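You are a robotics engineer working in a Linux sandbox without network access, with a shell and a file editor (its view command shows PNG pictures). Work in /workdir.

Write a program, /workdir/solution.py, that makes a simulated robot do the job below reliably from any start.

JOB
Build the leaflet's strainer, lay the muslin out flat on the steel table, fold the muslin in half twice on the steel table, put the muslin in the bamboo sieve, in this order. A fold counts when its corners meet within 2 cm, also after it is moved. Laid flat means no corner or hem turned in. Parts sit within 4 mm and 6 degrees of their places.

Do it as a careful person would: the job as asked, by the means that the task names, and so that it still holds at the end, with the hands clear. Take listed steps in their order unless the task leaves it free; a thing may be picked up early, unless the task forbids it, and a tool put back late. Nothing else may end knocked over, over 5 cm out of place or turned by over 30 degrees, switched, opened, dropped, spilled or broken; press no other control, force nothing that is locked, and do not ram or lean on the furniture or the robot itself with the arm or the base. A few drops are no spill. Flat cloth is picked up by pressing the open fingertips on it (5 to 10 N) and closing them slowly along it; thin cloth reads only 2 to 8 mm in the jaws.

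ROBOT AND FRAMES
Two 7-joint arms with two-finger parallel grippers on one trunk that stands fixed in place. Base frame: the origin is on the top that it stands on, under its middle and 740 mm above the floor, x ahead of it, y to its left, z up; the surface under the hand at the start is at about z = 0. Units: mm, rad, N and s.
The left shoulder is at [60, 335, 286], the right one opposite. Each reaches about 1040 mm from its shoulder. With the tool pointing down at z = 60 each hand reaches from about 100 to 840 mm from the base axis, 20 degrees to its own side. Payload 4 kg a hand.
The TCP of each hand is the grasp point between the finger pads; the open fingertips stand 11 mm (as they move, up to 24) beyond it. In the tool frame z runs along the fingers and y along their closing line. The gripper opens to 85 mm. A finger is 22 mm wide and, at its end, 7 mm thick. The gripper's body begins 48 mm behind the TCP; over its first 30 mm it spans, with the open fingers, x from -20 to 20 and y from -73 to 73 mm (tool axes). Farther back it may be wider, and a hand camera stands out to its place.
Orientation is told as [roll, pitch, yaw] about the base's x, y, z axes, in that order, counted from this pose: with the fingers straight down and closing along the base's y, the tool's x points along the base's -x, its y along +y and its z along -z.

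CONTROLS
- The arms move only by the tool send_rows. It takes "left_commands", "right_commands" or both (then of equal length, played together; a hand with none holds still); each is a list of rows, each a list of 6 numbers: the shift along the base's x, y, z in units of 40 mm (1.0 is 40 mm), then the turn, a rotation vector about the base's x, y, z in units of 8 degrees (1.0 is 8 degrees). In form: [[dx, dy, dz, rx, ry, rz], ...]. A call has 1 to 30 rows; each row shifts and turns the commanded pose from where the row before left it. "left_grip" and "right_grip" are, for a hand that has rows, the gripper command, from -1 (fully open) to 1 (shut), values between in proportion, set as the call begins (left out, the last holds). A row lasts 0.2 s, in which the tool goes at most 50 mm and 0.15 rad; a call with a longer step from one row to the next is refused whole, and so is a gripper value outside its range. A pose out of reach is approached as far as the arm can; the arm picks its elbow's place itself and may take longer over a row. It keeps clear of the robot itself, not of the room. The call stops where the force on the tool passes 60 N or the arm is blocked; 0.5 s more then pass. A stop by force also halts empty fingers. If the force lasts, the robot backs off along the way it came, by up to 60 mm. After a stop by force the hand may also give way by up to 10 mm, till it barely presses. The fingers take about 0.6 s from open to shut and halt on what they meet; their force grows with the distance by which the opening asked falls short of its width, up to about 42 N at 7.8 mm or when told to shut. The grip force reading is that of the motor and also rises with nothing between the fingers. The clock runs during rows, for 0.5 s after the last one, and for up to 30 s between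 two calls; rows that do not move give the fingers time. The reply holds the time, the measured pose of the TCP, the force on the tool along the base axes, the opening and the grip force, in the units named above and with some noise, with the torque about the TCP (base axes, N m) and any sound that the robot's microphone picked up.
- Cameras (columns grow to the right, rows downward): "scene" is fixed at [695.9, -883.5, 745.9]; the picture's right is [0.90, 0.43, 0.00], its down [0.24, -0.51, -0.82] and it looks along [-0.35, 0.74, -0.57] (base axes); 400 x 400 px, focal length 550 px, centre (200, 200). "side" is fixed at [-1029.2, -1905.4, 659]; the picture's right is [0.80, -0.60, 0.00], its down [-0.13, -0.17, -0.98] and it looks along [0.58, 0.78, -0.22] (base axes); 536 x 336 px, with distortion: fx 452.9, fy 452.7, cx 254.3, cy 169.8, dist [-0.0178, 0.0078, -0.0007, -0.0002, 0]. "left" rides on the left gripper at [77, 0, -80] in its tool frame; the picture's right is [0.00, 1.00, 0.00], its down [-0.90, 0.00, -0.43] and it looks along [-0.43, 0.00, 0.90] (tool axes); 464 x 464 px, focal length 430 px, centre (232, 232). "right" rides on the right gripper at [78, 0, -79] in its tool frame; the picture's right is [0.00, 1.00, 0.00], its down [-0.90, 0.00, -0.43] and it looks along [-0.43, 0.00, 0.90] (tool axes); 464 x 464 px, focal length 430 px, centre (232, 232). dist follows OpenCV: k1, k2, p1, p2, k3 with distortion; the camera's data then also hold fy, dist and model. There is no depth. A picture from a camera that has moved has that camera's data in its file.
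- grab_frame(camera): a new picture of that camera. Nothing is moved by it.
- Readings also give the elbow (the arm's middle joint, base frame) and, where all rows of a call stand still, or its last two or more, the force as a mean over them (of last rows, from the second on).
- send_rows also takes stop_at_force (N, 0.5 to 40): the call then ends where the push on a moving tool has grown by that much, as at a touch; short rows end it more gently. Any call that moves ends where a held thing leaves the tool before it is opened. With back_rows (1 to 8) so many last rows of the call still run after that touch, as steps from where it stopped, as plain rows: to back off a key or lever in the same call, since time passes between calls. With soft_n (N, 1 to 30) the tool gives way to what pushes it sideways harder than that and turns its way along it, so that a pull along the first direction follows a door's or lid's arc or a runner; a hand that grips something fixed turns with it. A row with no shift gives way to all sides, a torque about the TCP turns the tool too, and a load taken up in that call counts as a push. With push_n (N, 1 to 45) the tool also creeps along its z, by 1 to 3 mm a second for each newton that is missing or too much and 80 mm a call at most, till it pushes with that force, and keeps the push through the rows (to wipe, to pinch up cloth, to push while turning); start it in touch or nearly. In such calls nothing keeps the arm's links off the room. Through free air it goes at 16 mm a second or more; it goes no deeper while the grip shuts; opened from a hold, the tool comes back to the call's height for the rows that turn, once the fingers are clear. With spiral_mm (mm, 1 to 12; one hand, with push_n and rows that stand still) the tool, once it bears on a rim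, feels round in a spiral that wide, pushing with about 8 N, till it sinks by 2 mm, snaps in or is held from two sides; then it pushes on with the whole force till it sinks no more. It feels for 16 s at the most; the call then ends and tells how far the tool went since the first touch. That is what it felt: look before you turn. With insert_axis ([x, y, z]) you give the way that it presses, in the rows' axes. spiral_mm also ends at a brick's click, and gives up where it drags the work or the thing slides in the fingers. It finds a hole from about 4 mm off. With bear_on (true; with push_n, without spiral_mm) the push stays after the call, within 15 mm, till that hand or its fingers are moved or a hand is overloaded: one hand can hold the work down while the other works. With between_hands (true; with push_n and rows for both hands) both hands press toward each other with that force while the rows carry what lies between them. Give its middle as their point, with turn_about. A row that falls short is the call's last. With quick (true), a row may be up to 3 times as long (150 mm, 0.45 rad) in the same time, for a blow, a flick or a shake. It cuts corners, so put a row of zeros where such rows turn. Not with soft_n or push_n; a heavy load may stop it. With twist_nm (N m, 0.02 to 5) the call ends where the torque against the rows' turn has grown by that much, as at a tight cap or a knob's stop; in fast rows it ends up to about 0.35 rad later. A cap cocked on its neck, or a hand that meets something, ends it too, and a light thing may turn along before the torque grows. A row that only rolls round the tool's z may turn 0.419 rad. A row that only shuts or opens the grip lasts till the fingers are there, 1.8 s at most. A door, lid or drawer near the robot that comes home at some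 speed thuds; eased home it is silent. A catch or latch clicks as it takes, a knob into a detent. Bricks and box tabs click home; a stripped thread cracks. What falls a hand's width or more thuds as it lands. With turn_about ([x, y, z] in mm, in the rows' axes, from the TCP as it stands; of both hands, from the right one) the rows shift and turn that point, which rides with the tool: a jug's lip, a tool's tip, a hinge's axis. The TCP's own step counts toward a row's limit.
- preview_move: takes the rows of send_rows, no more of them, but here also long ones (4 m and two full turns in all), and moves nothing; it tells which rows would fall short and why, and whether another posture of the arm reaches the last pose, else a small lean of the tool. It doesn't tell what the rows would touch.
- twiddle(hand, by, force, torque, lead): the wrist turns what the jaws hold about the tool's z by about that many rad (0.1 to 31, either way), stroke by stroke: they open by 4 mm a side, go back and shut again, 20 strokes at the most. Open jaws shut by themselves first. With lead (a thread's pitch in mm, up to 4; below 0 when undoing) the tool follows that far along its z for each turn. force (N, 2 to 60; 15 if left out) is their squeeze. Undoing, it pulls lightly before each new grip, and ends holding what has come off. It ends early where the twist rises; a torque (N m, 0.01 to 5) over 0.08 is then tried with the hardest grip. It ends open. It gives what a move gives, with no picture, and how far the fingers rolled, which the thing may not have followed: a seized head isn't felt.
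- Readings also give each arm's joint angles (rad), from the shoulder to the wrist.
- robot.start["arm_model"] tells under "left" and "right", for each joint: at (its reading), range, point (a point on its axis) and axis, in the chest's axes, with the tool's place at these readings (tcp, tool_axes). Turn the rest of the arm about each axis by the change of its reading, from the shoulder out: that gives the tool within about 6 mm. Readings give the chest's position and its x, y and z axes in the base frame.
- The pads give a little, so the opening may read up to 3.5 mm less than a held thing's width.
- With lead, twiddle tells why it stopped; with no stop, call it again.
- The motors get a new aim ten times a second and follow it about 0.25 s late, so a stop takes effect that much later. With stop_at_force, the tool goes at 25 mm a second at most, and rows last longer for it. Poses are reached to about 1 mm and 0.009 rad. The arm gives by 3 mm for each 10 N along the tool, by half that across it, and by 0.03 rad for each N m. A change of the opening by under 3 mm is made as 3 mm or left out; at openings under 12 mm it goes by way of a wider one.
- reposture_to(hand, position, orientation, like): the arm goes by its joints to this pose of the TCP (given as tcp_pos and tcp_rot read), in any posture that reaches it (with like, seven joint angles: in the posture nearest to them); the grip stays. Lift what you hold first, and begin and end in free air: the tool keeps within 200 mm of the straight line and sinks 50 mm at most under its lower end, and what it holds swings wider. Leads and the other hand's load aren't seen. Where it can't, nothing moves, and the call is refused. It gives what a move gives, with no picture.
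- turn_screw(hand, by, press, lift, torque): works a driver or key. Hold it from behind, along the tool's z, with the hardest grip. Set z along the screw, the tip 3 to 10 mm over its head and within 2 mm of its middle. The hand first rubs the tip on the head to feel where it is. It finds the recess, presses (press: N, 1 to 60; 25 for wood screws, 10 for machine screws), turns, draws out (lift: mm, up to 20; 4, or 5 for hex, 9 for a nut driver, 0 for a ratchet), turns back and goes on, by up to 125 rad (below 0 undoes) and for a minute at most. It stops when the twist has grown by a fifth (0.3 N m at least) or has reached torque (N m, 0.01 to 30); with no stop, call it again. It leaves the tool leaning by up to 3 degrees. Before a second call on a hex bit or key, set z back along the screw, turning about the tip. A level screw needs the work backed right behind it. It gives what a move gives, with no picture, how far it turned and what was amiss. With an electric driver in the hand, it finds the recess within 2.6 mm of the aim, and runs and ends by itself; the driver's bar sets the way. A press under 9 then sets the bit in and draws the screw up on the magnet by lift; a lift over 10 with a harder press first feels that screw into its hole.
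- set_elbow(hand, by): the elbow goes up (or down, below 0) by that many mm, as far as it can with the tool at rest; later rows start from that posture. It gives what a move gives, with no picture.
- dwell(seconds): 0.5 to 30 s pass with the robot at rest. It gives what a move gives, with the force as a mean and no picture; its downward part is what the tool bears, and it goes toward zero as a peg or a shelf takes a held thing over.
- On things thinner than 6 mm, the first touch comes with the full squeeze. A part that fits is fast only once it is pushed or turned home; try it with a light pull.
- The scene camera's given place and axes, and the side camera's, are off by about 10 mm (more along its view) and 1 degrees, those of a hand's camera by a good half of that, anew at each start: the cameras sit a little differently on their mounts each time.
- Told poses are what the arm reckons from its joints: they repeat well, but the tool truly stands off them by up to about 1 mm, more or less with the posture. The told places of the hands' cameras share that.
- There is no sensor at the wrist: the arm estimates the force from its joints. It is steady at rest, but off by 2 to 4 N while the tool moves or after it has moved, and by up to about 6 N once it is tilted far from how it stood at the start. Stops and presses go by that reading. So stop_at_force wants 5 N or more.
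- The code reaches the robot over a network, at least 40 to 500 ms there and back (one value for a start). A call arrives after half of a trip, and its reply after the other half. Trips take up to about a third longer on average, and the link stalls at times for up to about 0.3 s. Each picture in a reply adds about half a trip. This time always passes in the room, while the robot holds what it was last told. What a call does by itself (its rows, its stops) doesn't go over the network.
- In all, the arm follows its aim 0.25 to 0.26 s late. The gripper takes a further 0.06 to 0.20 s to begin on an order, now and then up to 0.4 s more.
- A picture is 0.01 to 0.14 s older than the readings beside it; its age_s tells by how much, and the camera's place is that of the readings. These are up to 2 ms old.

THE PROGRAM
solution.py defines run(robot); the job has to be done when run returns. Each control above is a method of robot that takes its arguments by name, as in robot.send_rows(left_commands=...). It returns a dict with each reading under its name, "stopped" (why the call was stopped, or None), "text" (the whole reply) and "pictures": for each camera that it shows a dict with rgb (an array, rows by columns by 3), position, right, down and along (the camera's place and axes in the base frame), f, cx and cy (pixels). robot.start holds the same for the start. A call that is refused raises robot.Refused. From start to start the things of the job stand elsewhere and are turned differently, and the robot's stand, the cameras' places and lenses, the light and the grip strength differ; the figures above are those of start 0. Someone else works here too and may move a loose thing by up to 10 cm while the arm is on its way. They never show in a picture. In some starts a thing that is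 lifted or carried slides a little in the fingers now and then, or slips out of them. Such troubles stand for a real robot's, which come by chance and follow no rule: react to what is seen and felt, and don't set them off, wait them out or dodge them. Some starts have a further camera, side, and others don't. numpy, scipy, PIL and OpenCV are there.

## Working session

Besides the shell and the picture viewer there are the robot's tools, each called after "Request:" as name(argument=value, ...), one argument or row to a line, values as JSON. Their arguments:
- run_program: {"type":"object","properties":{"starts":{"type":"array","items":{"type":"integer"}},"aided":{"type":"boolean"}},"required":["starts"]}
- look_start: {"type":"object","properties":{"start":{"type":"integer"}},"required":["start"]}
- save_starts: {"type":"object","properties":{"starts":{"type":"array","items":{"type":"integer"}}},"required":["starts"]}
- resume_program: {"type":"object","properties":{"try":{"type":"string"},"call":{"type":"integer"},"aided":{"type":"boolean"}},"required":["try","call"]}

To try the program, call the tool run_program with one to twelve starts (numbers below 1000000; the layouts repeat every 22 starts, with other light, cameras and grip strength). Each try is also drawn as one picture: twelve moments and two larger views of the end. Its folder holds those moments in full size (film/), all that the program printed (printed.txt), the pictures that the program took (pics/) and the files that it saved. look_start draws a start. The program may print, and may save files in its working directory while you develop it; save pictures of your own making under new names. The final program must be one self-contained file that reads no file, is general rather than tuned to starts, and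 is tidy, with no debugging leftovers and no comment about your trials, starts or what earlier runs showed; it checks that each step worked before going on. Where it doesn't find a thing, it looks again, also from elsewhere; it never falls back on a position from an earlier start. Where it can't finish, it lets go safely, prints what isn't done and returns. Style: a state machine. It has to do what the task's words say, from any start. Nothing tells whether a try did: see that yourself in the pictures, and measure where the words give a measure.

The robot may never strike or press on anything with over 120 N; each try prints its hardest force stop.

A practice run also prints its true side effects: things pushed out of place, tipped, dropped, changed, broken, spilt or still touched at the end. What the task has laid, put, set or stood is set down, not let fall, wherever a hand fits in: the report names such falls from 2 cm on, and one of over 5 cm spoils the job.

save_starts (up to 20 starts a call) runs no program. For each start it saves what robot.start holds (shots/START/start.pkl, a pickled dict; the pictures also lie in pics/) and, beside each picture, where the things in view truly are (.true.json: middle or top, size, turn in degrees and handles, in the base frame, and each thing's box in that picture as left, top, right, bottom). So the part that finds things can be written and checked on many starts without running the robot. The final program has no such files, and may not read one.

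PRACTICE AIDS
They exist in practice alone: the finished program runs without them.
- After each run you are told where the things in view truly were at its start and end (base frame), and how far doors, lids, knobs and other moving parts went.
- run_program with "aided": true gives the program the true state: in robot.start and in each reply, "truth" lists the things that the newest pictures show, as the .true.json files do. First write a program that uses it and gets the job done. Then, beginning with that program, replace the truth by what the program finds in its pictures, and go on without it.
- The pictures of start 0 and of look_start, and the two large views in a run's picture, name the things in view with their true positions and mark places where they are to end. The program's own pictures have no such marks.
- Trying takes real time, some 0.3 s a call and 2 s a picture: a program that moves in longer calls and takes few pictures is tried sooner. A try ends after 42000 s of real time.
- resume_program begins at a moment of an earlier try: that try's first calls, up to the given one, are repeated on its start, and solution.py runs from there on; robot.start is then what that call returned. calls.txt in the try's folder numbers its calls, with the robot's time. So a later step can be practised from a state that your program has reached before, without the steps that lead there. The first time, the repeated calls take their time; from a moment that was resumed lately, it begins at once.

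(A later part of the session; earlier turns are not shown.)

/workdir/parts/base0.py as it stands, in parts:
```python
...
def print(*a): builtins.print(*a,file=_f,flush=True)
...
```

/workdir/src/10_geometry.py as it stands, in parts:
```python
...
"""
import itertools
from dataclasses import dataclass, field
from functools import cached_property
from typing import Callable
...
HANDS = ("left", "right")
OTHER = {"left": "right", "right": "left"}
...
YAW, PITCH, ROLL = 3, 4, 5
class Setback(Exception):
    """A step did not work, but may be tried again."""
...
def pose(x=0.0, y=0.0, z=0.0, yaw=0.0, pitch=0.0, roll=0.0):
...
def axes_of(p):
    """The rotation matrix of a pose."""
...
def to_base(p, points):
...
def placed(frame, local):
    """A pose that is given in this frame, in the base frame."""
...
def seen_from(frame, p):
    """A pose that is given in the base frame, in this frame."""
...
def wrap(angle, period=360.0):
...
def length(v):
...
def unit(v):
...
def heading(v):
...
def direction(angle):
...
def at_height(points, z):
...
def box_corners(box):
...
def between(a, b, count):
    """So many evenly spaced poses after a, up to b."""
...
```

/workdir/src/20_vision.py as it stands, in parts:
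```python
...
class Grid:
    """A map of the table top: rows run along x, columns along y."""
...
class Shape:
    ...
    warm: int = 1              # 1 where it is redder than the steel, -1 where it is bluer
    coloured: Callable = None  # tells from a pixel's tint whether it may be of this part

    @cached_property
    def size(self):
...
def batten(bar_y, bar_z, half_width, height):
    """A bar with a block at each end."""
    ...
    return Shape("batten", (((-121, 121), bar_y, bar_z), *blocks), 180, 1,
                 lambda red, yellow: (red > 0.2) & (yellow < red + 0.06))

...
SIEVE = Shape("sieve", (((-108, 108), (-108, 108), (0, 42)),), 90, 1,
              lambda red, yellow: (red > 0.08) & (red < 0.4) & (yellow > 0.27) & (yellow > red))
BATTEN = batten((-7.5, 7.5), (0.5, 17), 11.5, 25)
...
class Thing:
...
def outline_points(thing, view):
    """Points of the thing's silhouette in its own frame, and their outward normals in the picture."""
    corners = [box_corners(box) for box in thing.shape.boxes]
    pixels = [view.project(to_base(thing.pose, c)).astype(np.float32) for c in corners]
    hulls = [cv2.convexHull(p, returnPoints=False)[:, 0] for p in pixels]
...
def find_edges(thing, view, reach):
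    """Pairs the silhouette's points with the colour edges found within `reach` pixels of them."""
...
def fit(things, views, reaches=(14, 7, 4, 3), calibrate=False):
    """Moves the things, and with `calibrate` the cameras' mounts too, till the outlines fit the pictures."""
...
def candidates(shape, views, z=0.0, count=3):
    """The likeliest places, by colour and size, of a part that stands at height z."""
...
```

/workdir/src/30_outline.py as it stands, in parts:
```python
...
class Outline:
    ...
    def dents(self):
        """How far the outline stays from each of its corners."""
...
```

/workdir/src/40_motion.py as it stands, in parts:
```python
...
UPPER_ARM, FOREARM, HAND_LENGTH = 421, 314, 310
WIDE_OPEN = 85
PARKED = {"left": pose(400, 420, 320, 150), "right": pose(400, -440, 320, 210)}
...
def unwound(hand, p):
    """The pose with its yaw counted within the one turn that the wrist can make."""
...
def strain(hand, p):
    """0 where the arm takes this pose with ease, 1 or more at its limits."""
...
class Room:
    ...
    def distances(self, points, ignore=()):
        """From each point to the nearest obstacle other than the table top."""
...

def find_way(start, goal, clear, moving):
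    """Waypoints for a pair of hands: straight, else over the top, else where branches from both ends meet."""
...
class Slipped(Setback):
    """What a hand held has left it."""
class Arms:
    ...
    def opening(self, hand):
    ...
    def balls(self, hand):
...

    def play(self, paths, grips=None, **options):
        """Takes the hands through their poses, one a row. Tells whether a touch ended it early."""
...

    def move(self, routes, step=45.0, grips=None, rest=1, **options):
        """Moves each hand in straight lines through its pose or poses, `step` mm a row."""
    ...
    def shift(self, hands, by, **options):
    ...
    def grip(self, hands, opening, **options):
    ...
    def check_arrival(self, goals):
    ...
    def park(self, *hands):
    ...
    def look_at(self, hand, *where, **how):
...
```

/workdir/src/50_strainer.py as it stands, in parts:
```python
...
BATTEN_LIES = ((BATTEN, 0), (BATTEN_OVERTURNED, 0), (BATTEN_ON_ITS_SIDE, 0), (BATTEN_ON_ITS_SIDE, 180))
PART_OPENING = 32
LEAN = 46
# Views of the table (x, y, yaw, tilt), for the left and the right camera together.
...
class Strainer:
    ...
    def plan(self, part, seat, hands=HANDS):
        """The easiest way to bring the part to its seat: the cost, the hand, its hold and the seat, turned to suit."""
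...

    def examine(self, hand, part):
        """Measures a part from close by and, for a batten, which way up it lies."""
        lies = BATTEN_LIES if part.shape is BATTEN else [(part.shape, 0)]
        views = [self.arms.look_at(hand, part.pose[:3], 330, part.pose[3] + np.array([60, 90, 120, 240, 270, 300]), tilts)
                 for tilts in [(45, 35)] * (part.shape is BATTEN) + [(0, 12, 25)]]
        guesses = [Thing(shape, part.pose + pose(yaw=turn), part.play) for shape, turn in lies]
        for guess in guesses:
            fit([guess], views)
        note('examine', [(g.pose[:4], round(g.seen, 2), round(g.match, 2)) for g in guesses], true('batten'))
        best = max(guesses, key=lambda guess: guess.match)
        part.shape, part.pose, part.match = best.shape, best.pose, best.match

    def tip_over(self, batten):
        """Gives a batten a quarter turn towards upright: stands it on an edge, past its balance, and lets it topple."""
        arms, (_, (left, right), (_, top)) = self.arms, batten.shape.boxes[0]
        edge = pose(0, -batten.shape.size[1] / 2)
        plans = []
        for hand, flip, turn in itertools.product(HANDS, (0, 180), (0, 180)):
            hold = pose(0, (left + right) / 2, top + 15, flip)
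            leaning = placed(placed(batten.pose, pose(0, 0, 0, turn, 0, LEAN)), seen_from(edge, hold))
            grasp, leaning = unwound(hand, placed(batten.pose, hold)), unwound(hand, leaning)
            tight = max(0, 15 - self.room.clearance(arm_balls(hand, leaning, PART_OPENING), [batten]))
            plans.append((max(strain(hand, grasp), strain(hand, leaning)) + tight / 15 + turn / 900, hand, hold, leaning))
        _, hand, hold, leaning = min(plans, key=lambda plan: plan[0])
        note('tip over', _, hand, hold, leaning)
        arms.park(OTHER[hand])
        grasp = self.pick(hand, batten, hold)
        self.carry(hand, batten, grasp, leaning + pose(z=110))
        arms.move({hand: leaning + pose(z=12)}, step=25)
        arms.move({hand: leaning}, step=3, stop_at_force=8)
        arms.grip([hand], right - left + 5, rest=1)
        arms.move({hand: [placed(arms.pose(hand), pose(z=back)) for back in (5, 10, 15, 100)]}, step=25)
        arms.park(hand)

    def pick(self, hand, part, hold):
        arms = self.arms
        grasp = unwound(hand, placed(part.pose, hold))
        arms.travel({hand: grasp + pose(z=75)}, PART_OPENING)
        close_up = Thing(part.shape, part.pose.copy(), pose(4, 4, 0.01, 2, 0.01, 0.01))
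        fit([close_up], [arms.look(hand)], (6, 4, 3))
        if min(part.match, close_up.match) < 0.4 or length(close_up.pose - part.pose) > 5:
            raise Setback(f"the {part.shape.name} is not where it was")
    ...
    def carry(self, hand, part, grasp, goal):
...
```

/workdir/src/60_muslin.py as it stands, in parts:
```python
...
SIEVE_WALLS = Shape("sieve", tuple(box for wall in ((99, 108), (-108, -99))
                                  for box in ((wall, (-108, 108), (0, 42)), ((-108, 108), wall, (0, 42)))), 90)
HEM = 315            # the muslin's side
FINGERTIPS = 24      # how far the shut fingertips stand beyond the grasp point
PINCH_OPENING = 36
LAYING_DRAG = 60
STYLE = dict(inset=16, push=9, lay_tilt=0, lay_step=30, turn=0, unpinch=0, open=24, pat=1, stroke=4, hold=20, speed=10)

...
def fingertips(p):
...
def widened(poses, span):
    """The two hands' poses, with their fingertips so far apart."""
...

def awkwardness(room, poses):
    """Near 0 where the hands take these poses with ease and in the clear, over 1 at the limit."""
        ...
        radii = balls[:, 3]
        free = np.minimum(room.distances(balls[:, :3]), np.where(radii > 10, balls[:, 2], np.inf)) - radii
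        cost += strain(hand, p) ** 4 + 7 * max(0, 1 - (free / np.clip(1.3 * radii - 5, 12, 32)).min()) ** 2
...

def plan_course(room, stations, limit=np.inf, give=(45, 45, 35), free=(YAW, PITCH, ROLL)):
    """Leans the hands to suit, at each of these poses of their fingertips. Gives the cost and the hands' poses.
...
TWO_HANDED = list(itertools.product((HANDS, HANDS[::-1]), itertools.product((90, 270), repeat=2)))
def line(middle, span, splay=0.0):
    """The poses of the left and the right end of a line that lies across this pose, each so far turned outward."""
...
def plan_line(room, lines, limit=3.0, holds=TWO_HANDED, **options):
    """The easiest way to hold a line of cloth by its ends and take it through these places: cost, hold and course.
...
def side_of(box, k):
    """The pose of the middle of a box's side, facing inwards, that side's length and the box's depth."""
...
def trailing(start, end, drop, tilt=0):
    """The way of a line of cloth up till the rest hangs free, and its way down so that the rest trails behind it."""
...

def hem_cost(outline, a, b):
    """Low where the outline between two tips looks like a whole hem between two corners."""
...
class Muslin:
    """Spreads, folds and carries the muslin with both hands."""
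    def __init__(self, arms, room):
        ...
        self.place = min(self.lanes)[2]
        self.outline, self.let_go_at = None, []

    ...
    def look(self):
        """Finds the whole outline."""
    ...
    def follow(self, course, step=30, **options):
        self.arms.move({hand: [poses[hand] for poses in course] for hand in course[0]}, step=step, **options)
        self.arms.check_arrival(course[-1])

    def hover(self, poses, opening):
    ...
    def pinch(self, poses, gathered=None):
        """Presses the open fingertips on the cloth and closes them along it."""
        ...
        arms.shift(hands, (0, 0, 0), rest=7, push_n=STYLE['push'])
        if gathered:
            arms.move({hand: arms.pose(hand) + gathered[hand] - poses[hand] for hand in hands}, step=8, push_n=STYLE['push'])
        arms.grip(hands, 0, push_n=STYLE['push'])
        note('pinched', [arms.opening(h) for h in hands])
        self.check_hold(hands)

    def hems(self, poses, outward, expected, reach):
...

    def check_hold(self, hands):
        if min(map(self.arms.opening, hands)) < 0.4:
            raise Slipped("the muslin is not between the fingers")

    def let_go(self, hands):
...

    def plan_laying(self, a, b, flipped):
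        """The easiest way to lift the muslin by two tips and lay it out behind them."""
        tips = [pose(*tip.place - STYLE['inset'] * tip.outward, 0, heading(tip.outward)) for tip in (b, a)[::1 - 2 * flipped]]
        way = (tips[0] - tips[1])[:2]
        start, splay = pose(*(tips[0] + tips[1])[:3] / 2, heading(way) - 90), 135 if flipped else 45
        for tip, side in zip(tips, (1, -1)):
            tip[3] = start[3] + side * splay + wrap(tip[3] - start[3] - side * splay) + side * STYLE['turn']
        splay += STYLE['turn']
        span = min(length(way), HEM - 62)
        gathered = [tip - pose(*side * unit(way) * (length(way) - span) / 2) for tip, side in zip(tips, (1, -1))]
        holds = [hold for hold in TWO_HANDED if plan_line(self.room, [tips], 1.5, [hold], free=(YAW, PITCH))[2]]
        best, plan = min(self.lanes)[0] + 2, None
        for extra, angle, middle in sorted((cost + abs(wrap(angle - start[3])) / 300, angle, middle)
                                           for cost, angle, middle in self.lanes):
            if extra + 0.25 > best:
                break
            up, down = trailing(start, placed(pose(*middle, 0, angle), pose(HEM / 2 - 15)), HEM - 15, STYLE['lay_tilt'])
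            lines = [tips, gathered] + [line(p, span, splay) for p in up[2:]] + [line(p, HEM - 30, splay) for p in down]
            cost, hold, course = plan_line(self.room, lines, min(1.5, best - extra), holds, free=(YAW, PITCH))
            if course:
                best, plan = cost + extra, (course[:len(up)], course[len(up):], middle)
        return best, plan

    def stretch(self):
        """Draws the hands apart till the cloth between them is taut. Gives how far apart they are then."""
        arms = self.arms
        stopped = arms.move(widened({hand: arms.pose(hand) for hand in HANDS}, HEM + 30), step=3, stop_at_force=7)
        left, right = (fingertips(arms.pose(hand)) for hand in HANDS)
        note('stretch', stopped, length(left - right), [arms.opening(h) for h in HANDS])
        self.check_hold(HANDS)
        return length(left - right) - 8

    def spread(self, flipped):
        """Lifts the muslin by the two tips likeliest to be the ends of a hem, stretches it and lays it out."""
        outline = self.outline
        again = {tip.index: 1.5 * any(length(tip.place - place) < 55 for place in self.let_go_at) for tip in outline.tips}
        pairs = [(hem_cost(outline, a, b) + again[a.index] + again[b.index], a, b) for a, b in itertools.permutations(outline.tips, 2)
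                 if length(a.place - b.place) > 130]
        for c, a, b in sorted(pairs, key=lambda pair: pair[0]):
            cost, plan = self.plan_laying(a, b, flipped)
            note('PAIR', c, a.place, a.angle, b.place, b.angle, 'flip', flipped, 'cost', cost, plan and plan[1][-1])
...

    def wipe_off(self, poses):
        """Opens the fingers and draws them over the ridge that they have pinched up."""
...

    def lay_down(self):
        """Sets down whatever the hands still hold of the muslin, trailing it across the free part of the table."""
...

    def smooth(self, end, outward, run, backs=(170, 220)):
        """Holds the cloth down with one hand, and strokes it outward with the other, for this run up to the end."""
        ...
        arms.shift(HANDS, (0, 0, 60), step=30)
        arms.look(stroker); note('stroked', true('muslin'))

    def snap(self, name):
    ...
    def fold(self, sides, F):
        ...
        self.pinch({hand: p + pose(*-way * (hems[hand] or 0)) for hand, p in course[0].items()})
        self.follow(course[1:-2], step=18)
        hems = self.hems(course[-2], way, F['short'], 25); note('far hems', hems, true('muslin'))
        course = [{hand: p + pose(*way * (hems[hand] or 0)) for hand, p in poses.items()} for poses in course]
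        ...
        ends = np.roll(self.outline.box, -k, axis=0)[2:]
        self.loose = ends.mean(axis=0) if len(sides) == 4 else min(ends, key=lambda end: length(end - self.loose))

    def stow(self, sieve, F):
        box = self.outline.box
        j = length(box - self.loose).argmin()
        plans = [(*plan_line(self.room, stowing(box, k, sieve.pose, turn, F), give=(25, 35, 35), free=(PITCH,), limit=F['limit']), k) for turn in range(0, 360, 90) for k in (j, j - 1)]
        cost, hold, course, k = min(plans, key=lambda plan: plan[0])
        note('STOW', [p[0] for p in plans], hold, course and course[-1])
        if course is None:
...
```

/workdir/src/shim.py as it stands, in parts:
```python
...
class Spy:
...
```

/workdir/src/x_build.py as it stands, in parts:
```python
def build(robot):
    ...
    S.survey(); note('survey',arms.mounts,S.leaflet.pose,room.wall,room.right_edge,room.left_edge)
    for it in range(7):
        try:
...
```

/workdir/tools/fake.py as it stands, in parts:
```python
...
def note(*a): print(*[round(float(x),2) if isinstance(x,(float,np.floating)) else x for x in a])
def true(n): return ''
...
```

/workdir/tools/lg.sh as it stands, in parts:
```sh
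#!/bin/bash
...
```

View /workdir/tmp/v.png

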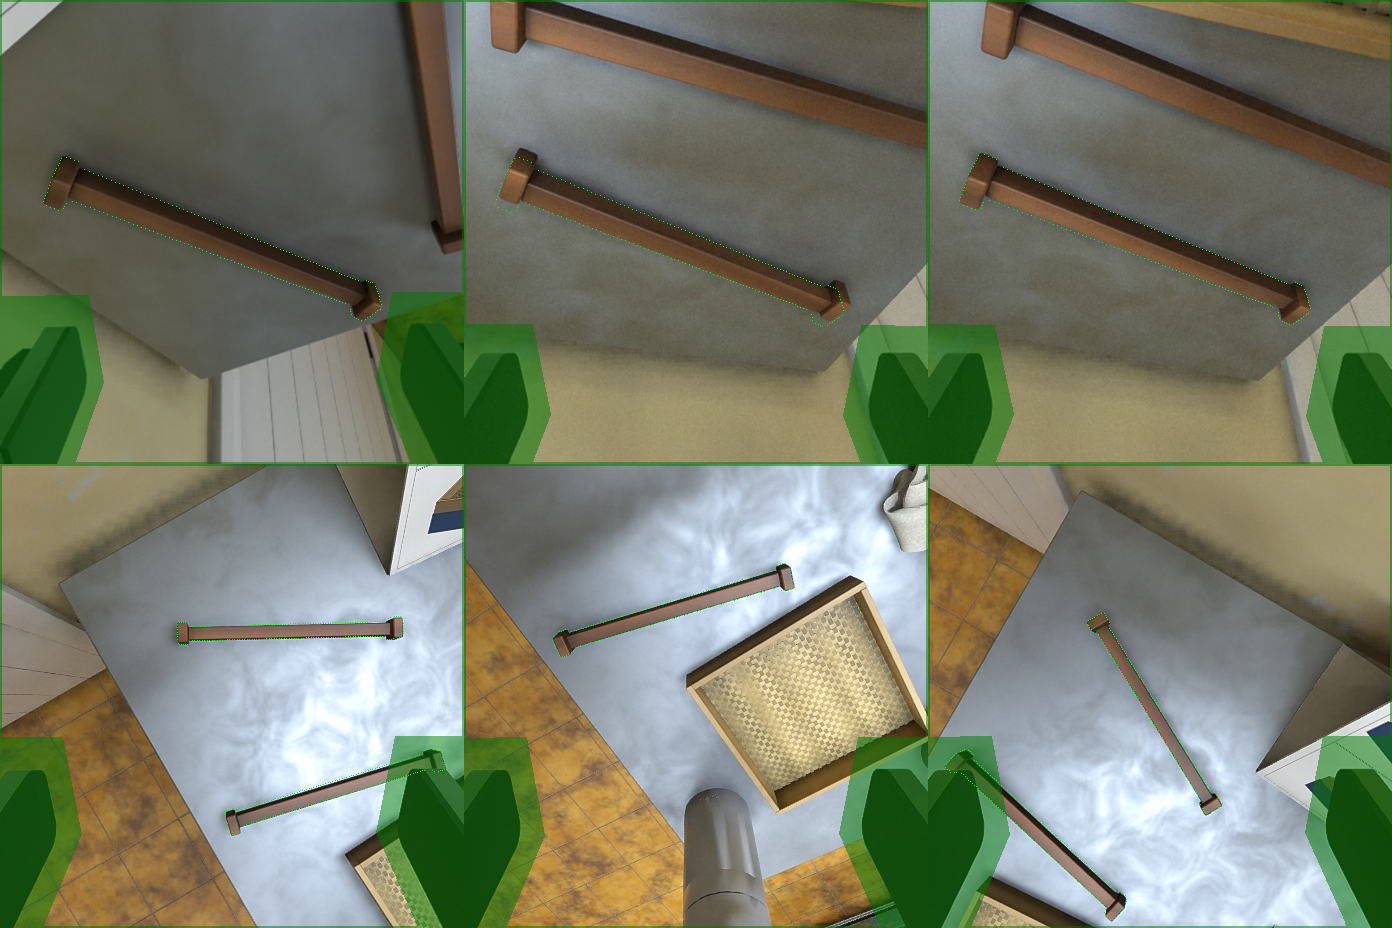

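```bash
cd /workdir; python3 - <<'E'
s=open('src/20_vision.py').read()
s=s.replace('''    coloured: Callable = None  # tells from a pixel's tint whether it may be of this part
''','''    coloured: Callable = None  # tells from a pixel's tint whether it may be of this part
    bevel: float = 0.0
''')
s=s.replace('''lambda red, yellow: (red > 0.2) & (yellow < red + 0.06))''','''lambda red, yellow: (red > 0.2) & (yellow < red + 0.06), 1.6)''')
s=s.replace('''    corners = [box_corners(box) for box in thing.shape.boxes]
''','''    cuts = np.multiply.outer(1 - np.eye(3), [1, -1]) * thing.shape.bevel
    corners = [np.unique(np.vstack([box_corners(box + cut) for cut in cuts]), axis=0) for box in thing.shape.boxes]
''')
open('src/20_vision.py','w').write(s)
E
cat > tmp/t.py <<'E'
exec(open('/workdir/tools/lib.py').read())
for d in sorted(glob.glob('runs/033_*')):
    files=sorted(glob.glob(d+'/p*.pkl'))
    for l in open(d+'/log.txt'):
        if ' examine ' not in l: continue
        n=int(l[1:].split()[0]); V=[loadp(f) for f in [f for f in files if int(f.split('/p')[-1][:-4])<=n][-2:]]
        p=np.array([float(x) for x in l.split('examine [(([')[1].split(']')[0].split(',')])
        t=min(tr(V[1],'batten'),key=lambda t:length(np.array(t['centre'][:2])-p[:2]))
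        out=[]
        for shape,turn in BATTEN_LIES:
            r=[]
            for v in V:
                g=Thing(shape,pose(*p[:3],p[3]+turn)); fit([g],[v]); r.append(round(float(g.match),2))
            out.append(r)
        print(d[-7:],n,t['tilt'],out)
d='runs/033_start22'; V=[loadp(f) for f in sorted(glob.glob(d+'/p*.pkl'))[-8:]]
for VV in (V[:4],V):
  for c in candidates(BATTEN,VV):
        fit([c],VV); print(c.pose[:4],round(c.seen,2),round(c.match,2),[np.round(find_edges(c,v,3)[3:],2).tolist() for v in VV[::2]])
E
python3 tmp/t.py
```

```text
start22 37 0 [[0.93, 0.98], [0.83, 0.82], [0.82, 0.47], [0.91, 0.45]]
start24 36 0 [[0.98, 0.98], [0.87, 0.84], [0.84, 0.48], [0.94, 0.48]]
start24 55 0 [[0.98, 0.99], [0.82, 0.99], [0.82, 0.5], [0.9, 0.53]]
start27 35 0 [[0.98, 0.98], [0.85, 0.98], [0.82, 0.46], [0.93, 0.46]]
start27 58 90 [[0.7, 0.51], [0.98, 0.72], [0.98, 0.97], [0.86, 0.85]]
start27 83 90 [[0.71, 0.48], [0.98, 0.69], [0.98, 0.96], [0.87, 0.85]]
start27 107 0 [[0.98, 0.97], [0.86, 0.98], [0.84, 0.45], [0.93, 0.45]]
start29 35 0 [[0.98, 0.99], [0.87, 0.99], [0.85, 0.47], [0.94, 0.47]]
start29 59 0 [[0.99, 0.98], [0.87, 0.98], [0.84, 0.47], [0.94, 0.47]]
[537.6 185.9   0.   61.7] 1.72 0.73 [[1.0, 0.82], [0.0, 0.0]]
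[342.8 236.   -0.   77. ] 2.26 0.83 [[0.73, 0.38], [1.0, 0.97]]
[342.7 236.1   0.   76.9] 3.67 0.77 [[0.74, 0.38], [1.0, 0.98], [0.68, 0.34], [0.73, 0.58]]
[537.2 186.4   0.   61.7] 2.72 0.85 [[1.0, 0.99], [0.0, 0.0], [1.0, 0.99], [0.0, 0.0]]
```

```bash
cd /workdir; python3 - <<'E'
import re
s=open('src/50_strainer.py').read()
a=s.index('    def examine('); b=s.index('    def pick(')
s=s[:a]+'''    def examine(self, hand, part):
        """Measures a part from close by and, for a batten, tells from aside which way up it lies."""
        lies = BATTEN_LIES if part.shape is BATTEN else [(part.shape, 0)]
        guesses, matches = [Thing(shape, part.pose + pose(yaw=turn), part.play) for shape, turn in lies], 0
        for tilts in [(45, 35)] * (part.shape is BATTEN) + [(0, 12, 25)]:
            view = self.arms.look_at(hand, part.pose[:3], 330, part.pose[YAW] + np.array([60, 90, 120, 240, 270, 300]), tilts)
            for guess in guesses:
                fit([guess], [view])
            matches += np.array([guess.match for guess in guesses])
        note('examine', matches * 100, true('batten'))
        best = guesses[matches.argmax()]
        part.shape, part.pose = best.shape, best.pose
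        if best.match < 0.5:
            raise Setback(f"the {part.shape.name} is not where it was")

    def plan_tipping(self, batten):
        """The easiest way to stand a batten on its edge in a free place: the hand, its hold and its leaning pose."""
        room, (_, bar, (_, top)) = self.room, batten.shape.boxes[0]
        edge, footprint = pose(0, -batten.shape.size[1] / 2), between(np.array([-150, -12, 12]), [135, -12, 12], 19)
        places = Grid((room.wall - 380, room.left_edge - 310), (room.wall - 50, room.left_edge - 50), 40).points
        plans = []
        for place, yaw in itertools.product(places.reshape(-1, 2), range(0, 360, 30)):
            points = to_base(pose(*place, 0, yaw), footprint)
            if min(room.distances(points, [batten]).min(), room.left_edge - points[:, 1].max()) > 40:
                for hand, flip in itertools.product(HANDS, (0, 180)):
                    hold = pose(0, np.mean(bar), top + 15, flip)
                    grasp = unwound(hand, placed(batten.pose, hold))
                    leaning = unwound(hand, placed(pose(*place, 0, yaw, 0, TOPPLING_LEAN), seen_from(edge, hold)))
                    cost = awkwardness(room, {hand: leaning}, [batten]) + strain(hand, grasp) ** 4
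                    plans.append((cost + length(leaning - grasp) / 900, hand, hold, leaning))
        if not plans:
            raise Setback("there is no room for setting a batten upright")
        note('tip over', min(plans, key=lambda plan: plan[0]))
        return min(plans, key=lambda plan: plan[0])[1:]

    def tip_over(self, batten):
        """Gives a batten a quarter turn towards upright: leans it past its balance and lets it topple."""
        arms, (hand, hold, leaning) = self.arms, self.plan_tipping(batten)
        arms.park(OTHER[hand])
        grasp = self.pick(hand, batten, hold)
        self.carry(hand, batten, grasp, leaning + pose(z=110))
        arms.move({hand: leaning + pose(z=12)}, step=25)
        arms.move({hand: leaning}, step=3, stop_at_force=8)
        arms.grip([hand], arms.opening(hand) + 7, rest=1)
        arms.move({hand: [placed(arms.pose(hand), pose(z=back)) for back in (5, 10, 15, 20)]})
        arms.shift([hand], (0, 0, 100), step=25)

'''+s[b:]
s=s.replace('LEAN = 46','TOPPLING_LEAN = 46')
s=s.replace("if min(part.match, close_up.match) < 0.4 or","note('close up', close_up.seen, close_up.match)\n        if close_up.match < 0.4 or")
open('src/50_strainer.py','w').write(s)
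m=open('src/60_muslin.py').read()
a=m.index('def awkwardness('); b=m.index('def plan_course(')
aw=m[a:b].replace('def awkwardness(room, poses):','def awkwardness(room, poses, ignore=()):').replace('room.distances(balls[:, :3])','room.distances(balls[:, :3], ignore)')
m=m[:a]+m[b:]; m=m.replace('PINCH_OPENING = 36\n','')
open('src/60_muslin.py','w').write(m)
t=open('src/40_motion.py').read()
t=t.replace('def find_way(',aw+'def find_way(').replace('WIDE_OPEN = 85','WIDE_OPEN, PINCH_OPENING = 85, 36')
open('src/40_motion.py','w').write(t)
E
```

```text
(no output)
```

```bash
cd /workdir; cat tmp/r_fold.py | cut -c1-400; for d in runs/02[0-6]_start14 runs/01[7-9]_start14; do echo $d; tools/lg.sh $d 250 | grep -A9 STOW | grep -v "near hems" | cut -d']' -f2- | cut -c1-200; done; ls runs/024_start14 | head -20
```

```text
def run(robot):
  try:
    room,arms,S=restore(Spy(robot)); STYLE['snap']=1
    sieve=room.things[2]; room.things[2]=Thing(SIEVE_WALLS,sieve.pose)
    M=Muslin(arms,room); M.place=np.array([356,46.])
    M.look()
    M.halve((1,3),dict(side=16,opening=50,open=36,slack=2,to=(330,60),yaw=0)); M.look()
    M.stow(sieve,dict(by=180,side=20,inset=10,opening=40,roll=4,z=8,tilt=0,slack=3,open=26,limit=7))
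    arms.park('left'); arms.look_at('right',at_height(sieve.pose,90),370,[270],[0]); note(true('muslin')); arms.park(*HANDS)
  except Exception as e: note(traceback.format_exc()); print('EXC',e)
runs/020_start14
runs/021_start14
runs/022_start14
 STOW [(6.22),(1.33),(0.64),(4.16)] (('right','left'),(270,90)) {'right': ([383.3,-384.6,122 ,90.6,-12 ,-6 ]),'left': ([381.9,-251.3,122 ,270.6,-12 ,6 ])}
 pressed [((1.80),(8.8)),((-0.32),(8.9))]
 closed [((3.19),(9.9)),((1.47),(9.4))]
 pinched [2.4,3.5]
 held [([[516,97,8],[548,154,1],[560,147,6],[536,116,11]],22,0.23,[15,28,40,41,66,67])]
 hanging [([[256,-285,88],[264,-264,230],[270,-239,230],[237,-399,314]],324,0.13,[26,144,150,161,184,254])]
 down [([[262,-281,87],[313,-269,88],[343,-252,88],[385,-396,104]],149,0.23,[34,52,86,147,151,169])]
 up [([[262,-281,87],[313,-269,88],[343,-252,88],[379,-396,98]],148,0.24,[34,52,86,143,149,164])]
 [([[262,-281,87],[313,-269,88],[343,-252,88],[379,-396,98]],148,0.24,[34,52,86,143,149,164])]
runs/023_start14
 STOW [(4.22),(3.54),(1.75),(5.10)] (('right','left'),(90,270)) {'right': ([397.4,-387 ,122.5,258.6,36 ,18 ]),'left': ([396.1,-253.6,123.2,108.6,24 ,-18 ])}
 pressed [((-0.51),(7.4)),((-1.05),(9.7))]
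 closed [((1.68),(9.2)),((0.84),(11.2))]
 pinched [7.3,2.4]
 held [([[314,-93,2],[332,64,20],[310,-91,12],[326,-94,3]],25,0.22,[11,12,19,157,159,159])]
 hanging [([[267,-396,162],[233,-399,209],[255,-388,173],[265,-409,180]],329,0.07,[18,22,24,44,44,58])]
 down [([[284,-397,88],[309,-399,94],[282,-389,97],[291,-407,89]],120,0.22,[12,12,20,22,26,29])]
 up [([[283,-398,88],[307,-400,94],[281,-390,97],[290,-407,89]],112,0.24,[11,12,19,21,25,28])]
 [([[283,-398,88],[307,-400,94],[281,-390,97],[290,-407,89]],112,0.24,[11,12,19,21,25,28])]
runs/024_start14
 STOW [inf,(5.50),(2.51),inf] (('right','left'),(270,270)) {'right': ([399.7,-391.7,123 ,72.6,-30 ,-18 ]),'left': ([396.8,-246.9,123.1,108.6,24 ,-24 ])}
 pressed [((-1.01),(9)),((-1.09),(9))]
 closed [((1.08),(11.6)),((1.30),(10.6))]
 pinched [2.7,2.7]
 held [([[273,-11,9],[284,45,2],[292,-21,1],[279,-17,14]],29,0.23,[10,19,23,57,63,66])]
 hanging [([[253,-398,183],[277,-346,185],[275,-411,196],[252,-406,191]],329,0.06,[11,24,29,57,65,66])]
 down [([[296,-398,91],[309,-340,88],[317,-413,88],[295,-403,93]],124,0.23,[5,25,26,60,65,73])]
 up [([[296,-398,91],[309,-340,88],[317,-413,88],[293,-402,93]],112,0.27,[5,26,27,60,64,73])]
 [([[296,-398,91],[309,-340,88],[317,-413,88],[293,-402,93]],112,0.27,[5,26,27,60,64,73])]
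runs/025_start14
runs/026_start14
runs/017_start14
runs/018_start14
 STOW [inf,inf,inf,inf] None None
 Traceback (most recent call last): File "solution.py",line 1395,in run M.stow(sieve,dict(side=16,inset=12,z=12,tilt=10,slack=3,open=26,limit=4)) ~~~~~~^^^^^^^^^^^^^^^^^^^^^^^^^^^^^^^^^^^^^^^^^^^^^^^^
runs/019_start14
 STOW [(2.53),(2.35),(2.02),(3.82)] (('right','left'),(90,90)) {'right': ([402.7,-385.1,124.6,264.6,12 ,18 ]),'left': ([404.1,-243.2,124.5,282.6,-30 ,6 ])}
 above [((6.60),(-0.4)),((6.00),(0.8))]
 pressed [((1.80),(6.8)),((0.90),(4.3))]
 pinched [1.9,1.9]
 held [([[371,77,11],[512,115,2],[523,95,3],[514,99,13]],29,0.24,[14,20,23,145,146,153])]
 hanging [([[205,-276,233],[301,-239,173],[263,-399,310],[261,-393,319]],333,0.1,[11,119,156,156,214,216])]
 down [([[305,-278,99],[302,-248,88],[409,-398,102],[406,-393,111]],128,0.24,[11,32,154,159,180,185])]
 up [([[306,-280,98],[302,-248,88],[419,-397,96],[419,-395,101]],121,0.25,[5,34,161,163,188,190])]
 [([[306,-280,98],[302,-248,88],[419,-397,96],[419,-395,101]],121,0.25,[5,34,161,163,188,190])] [([340,-375,79],-180,0),([341,-265,79],0,0),([339,-319,104],-90,0)]
calls.txt
film
film.png
log.txt
p003.pkl
p004.pkl
p009.pkl
p010.pkl
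p012.pkl
p016.pkl
p017.pkl
p019.pkl
p020.pkl
p022.pkl
p023.pkl
p027.pkl
p028.pkl
p030.pkl
p032.pkl
p033.pkl
```

```bash
cd /workdir; cp src/60_muslin.py tmp/60_old3.py; python3 - <<'E'
m=open('src/60_muslin.py').read()
# spread
a=m.index('    def plan_laying('); b=m.index('    def wipe_off(')
m=m[:a]+'''    def plan_laying(self, a, b, flipped):
        """The easiest way to lift the muslin by two tips and lay it out behind them."""
        inset = 16 + 5 * (self.misses % 3)
        tips = [pose(*tip.place - inset * tip.outward, 0, heading(tip.outward)) for tip in (b, a)[::1 - 2 * flipped]]
        way = (tips[0] - tips[1])[:2]
        start, splay = pose(*(tips[0] + tips[1])[:3] / 2, heading(way) - 90), 135 if flipped else 45
        for tip, side in zip(tips, (1, -1)):
            tip[3] = start[3] + side * splay + wrap(tip[3] - start[3] - side * splay)
        span = min(length(way), HEM - STYLE['gather'])
        gathered = [tip - pose(*side * unit(way) * (length(way) - span) / 2) for tip, side in zip(tips, (1, -1))]
        raised = [tip + pose(z=60) for tip in gathered]
        span = min(span, HEM - 50)
        holds = [hold for hold in TWO_HANDED if plan_line(self.room, [tips], 1.5, [hold], free=(YAW, PITCH))[2]]
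        best, plan = min(self.lanes)[0] + 2, None
        for extra, angle, middle in sorted((cost + abs(wrap(angle - start[3])) / 300, angle, middle)
                                           for cost, angle, middle in self.lanes):
            if extra + 0.25 > best:
                break
            up, down = trailing(start, placed(pose(*middle, 0, angle), pose(HEM / 2 - 15)), HEM - 15, STYLE['lay_tilt'] * flipped)
            lines = [tips, gathered, raised] + [line(p, span, splay) for p in up[2:] + down]
            cost, hold, course = plan_line(self.room, lines + [line(down[-1], HEM - 30, splay)], min(1.5, best - extra), holds, free=(YAW, PITCH))
            if course:
                best, plan = cost + extra, (course[:len(up) + 1], course[len(up) + 1:-1], middle)
        return best, plan

    def stretch(self):
        """Draws the hands apart till the cloth between them is taut. Gives how far apart they are then."""
        arms = self.arms
        stopped = arms.move(widened({hand: arms.pose(hand) for hand in HANDS}, HEM - 28), step=3, stop_at_force=7)
        left, right = (fingertips(arms.pose(hand)) for hand in HANDS)
        note('stretch', stopped, length(left - right), [arms.opening(h) for h in HANDS])
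        return length(left - right) - 8

    def lift(self, grasp, raised):
        """Raises the pinched cloth a little, and sets it back if a hand has not got it."""
        self.follow([raised])
        if not self.holds():
            self.follow([{hand: p + pose(z=5) for hand, p in grasp.items()}])
            self.let_go(HANDS)
            self.misses += 1
            raise Setback("the muslin is not between the fingers")
        self.misses = 0

    def spread(self, flipped):
        """Lifts the muslin by the two tips likeliest to be the ends of a hem, stretches it and lays it out."""
        outline = self.outline
        again = {tip.index: self.doubt * any(length(tip.place - place) < 55 for place in self.let_go_at) for tip in outline.tips}
        pairs = [(hem_cost(outline, a, b) + again[a.index] + again[b.index], a, b) for a, b in itertools.permutations(outline.tips, 2)
                 if length(a.place - b.place) > 130]
        for c, a, b in sorted(pairs, key=lambda pair: pair[0]):
            cost, plan = self.plan_laying(a, b, flipped)
            note('PAIR', c, a.place, a.angle, b.place, b.angle, 'flip', flipped, 'cost', cost, plan and plan[1][-1])
            if plan:
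                break
        else:
            raise Setback("no two tips of the muslin are within reach")
        course, down, middle = plan
        self.hover(course[0], PINCH_OPENING)
        self.pinch(course[0], course[1])
        self.lift(course[1], course[2])
        self.follow(course[3:], step=40)
        span = self.stretch()
        course = [widened(poses, span) for poses in down]
        self.follow(course)
        note('laid', [self.arms.opening(h) for h in HANDS])
        self.place, self.let_go_at = middle, [fingertips(p) for p in course[-1].values()]
        self.doubt = 1.5 if span < HEM - 55 else 0.3
        self.let_go(HANDS)

'''+m[b:]
a=m.index('    def lay_down('); b=m.index('    def smooth(')
m=m[:a]+m[b:]
m=m.replace('''        self.arms.move({hand: [poses[hand] for poses in course] for hand in course[0]}, step=step, **options)
        self.arms.check_arrival(course[-1])
''','''        self.arms.move({hand: [poses[hand] for poses in course] for hand in course[0]}, step=step, despite_slips=True, **options)
''')
m=m.replace('''        note('pinched', [arms.opening(h) for h in hands])
        self.check_hold(hands)
''','''        note('pinched', [arms.opening(h) for h in hands])
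''')
m=m.replace('''    def check_hold(self, hands):
        if min(map(self.arms.opening, hands)) < 0.4:
            raise Slipped("the muslin is not between the fingers")
''','''    def holds(self):
        return min(map(self.arms.opening, HANDS)) > 0.4
''')
m=m.replace("self.outline, self.let_go_at = None, []","self.outline, self.let_go_at, self.doubt, self.misses = None, [], 0.0, 0")
m=m.replace("        if gathered:\n","        if gathered and length(gathered['left'] - poses['left']) > 3:\n")
m=m.replace("        arms.look(stroker); note('stroked', true('muslin'))\n","")
m=m.replace('''        self.follow(course[1:-2], step=18)
''','''        self.lift(course[0], course[1])
        self.follow(course[2:-2], step=18)
''')
m=m.replace("        self.loose = ends.mean","        self.way = way\n        self.loose = ends.mean")
m=m.replace("for turn in range(0, 360, 90) for k in (j, j - 1)]","for turn in range(0, 360, 90) for k in sides]")
m=m.replace("        j = length(box - self.loose).argmin()\n","""        j = length(box - self.loose).argmin()
        sides = (j, j - 1) if F['by'] == 'open' else [max(range(4), key=lambda k: direction(side_of(box, k)[0][3]) @ self.way)]
""")
m=m.replace("note('STOW', [p[0] for p in plans], hold,","note('STOW', F, 'facing', direction(side_of(box, k)[0][3]) @ self.way, [p[0] for p in plans], hold,")
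m=m.replace("STYLE = dict(inset=16, push=9, lay_tilt=0, lay_step=30, turn=0, unpinch=0,","STYLE = dict(gather=50, push=9, lay_tilt=0,")
m=m.replace('''def hem_cost(''','''def strokes_for(outline):
    """Strokes (end, direction, length) along the hems, out to each corner that is turned in or too near its neighbour."""
    corners = outline.corners
    for k, turn in itertools.product(range(4), (1, -1)):
        hem, dent = corners[k] - corners[(k + turn) % 4], outline.dents[k]
        missing = max(0.0, HEM - length(hem))
        if dent > 12 or missing > 16:
            end = corners[k] + max(14, dent) * unit(corners[(k - turn) % 4] - corners[k]) + (15 + missing) * unit(hem)
            yield end, unit(hem), 2 * (dent + missing) + 55


def hem_cost(''')
open('src/60_muslin.py','w').write(m)

t=open('src/40_motion.py').read()
a=t.index('    def play('); b=t.index('    def move(')
t=t[:a]+'''    def play(self, paths, grips=None, despite_slips=False, **options):
        """Takes the hands through their poses, one a row. Tells whether a touch ended it early."""
        options.update({hand + "_grip": 1 - 2 * opening / WIDE_OPEN for hand, opening in (grips or {}).items()})
        done, aims = 0, {hand: self.pose(hand) for hand in paths}
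        while done < max(map(len, paths.values())):
            commands = {}
            for hand, path in paths.items():
                poses = np.vstack([aims[hand], path[done:done + 30]])
                turns = Rotation.from_matrix([axes_of(b) @ axes_of(a).T for a, b in zip(poses, poses[1:])])
                rows = np.hstack([np.diff(poses[:, :3], axis=0) / 40, turns.as_rotvec(degrees=True) / 8])
                commands[hand + "_commands"], aims[hand] = rows.tolist(), poses[-1]
            self.readings = self.robot.send_rows(**commands, **options)
            stopped = self.readings["stopped"]
            row = re.search(r"stopped in row (\\d+)", self.readings["text"])
            done += int(row[1]) if row else 30
            self.last_yaw.update({hand: path[:done][-1][YAW] for hand, path in paths.items()})
            if stopped and "left the tool" in stopped:
                if not despite_slips:
                    raise Slipped(stopped)
                aims = {hand: self.pose(hand) for hand in paths}
            elif stopped:
                if not options.keys() & {"stop_at_force", "spiral_mm"}:
                    raise Setback(stopped)
                return True
        return False

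'''+t[b:]
open('src/40_motion.py','w').write(t)
g=open('src/10_geometry.py').read().replace('import itertools\n','import itertools\nimport re\n'); open('src/10_geometry.py','w').write(g)
E
grep -h "stopped" runs/0[23]*/log.txt | grep -o "stopped[^;']*" | sed -E 's/[0-9.]+/N/g' | sort | uniq -c | sort -rn | head; grep -n "measured\|commanded" tmp/40_old.py | head
```

```text
     30 stopped in row N (right hand): the held thing left the tool
     12 stopped in row N (left hand): the held thing left the tool
      2 stopped in row N (left hand): the arm was blocked (forearm on the other arm)
```

```bash
cd /workdir; cat > tmp/r_full.py <<'E'
def run(robot):
  try:
    rng=np.random.default_rng(int(abs(sum(robot.start['left_tcp_pos']))*10+robot.start['pictures']['left']['rgb'].sum()%1000))
    room,arms,S=build(Spy(robot))
    sieve=S.parts[SIEVE][0]; room.things=[S.leaflet,S.pan,Thing(SIEVE_WALLS,sieve.pose)]
    if sieve.pose[2]<40: return
    M=Muslin(arms,room); stroked=False; flat=False; STYLE['snap']=1; lays=0
    STYLE.update(first_flip=int(rng.choice([1,3]))); note('STYLE',STYLE)
    for it in range(13):
        try:
            o=M.look()
            if o.area>0.92*HEM**2 and not list(strokes_for(o)): flat=True; break
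            if it==12: break
            STYLE.update(gather=int(rng.choice([0,50])),lay_tilt=int(rng.choice([0,20])))
            if not stroked and o.area>(0.78 if lays>STYLE['first_flip'] else 0.88)*HEM**2:
                stroked=True
                for end,u,run_ in strokes_for(o):
                    try: M.smooth(end,u,min(run_,150),(140,170))
                    except Setback as e: note('SETBACK',e)
            else:
                note('with',STYLE['gather'],STYLE['lay_tilt'])
                M.spread(bool(stroked or lays>=STYLE['first_flip'] and o.area>0.55*HEM**2)); stroked=False; lays+=1
        except Setback as e:
            note('SETBACK',e)
    note('FLAT',flat,it); print('FLAT',flat,it)
    if not flat: return
    M.fold(range(4),dict(side=14,bite=28,opening=34,roll=2,short=int(rng.choice([28,20])),z=7,tilt=25,sweep=35,rise=0,arc=0.37,slack=6)); M.look()
    M.fold((1,3),dict(side=17,bite=30,opening=36,roll=3,short=int(rng.choice([24,16])),z=10,tilt=25,sweep=37,rise=0,arc=0.37,slack=2))
    M.look()
    M.stow(sieve,[dict(by='open',side=20,inset=42,opening=44,roll=0,z=8,tilt=0,slack=3,open=36,limit=4),dict(by='crease',side=20,inset=10,opening=40,roll=4,z=8,tilt=0,slack=3,open=26,limit=4)][rng.integers(2)])
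    arms.park('left'); arms.look_at('right',at_height(sieve.pose,90),370,[270],[0]); note('END',true('muslin')); arms.park(*HANDS)
  except Exception as e: note(traceback.format_exc()); print('EXC',e)
E
sed -i 's/for it in range(7)/for it in range(9)/' src/x_build.py; tools/mk.sh src/x_build.py tmp/r_full.py
```

```text
(no output)
```

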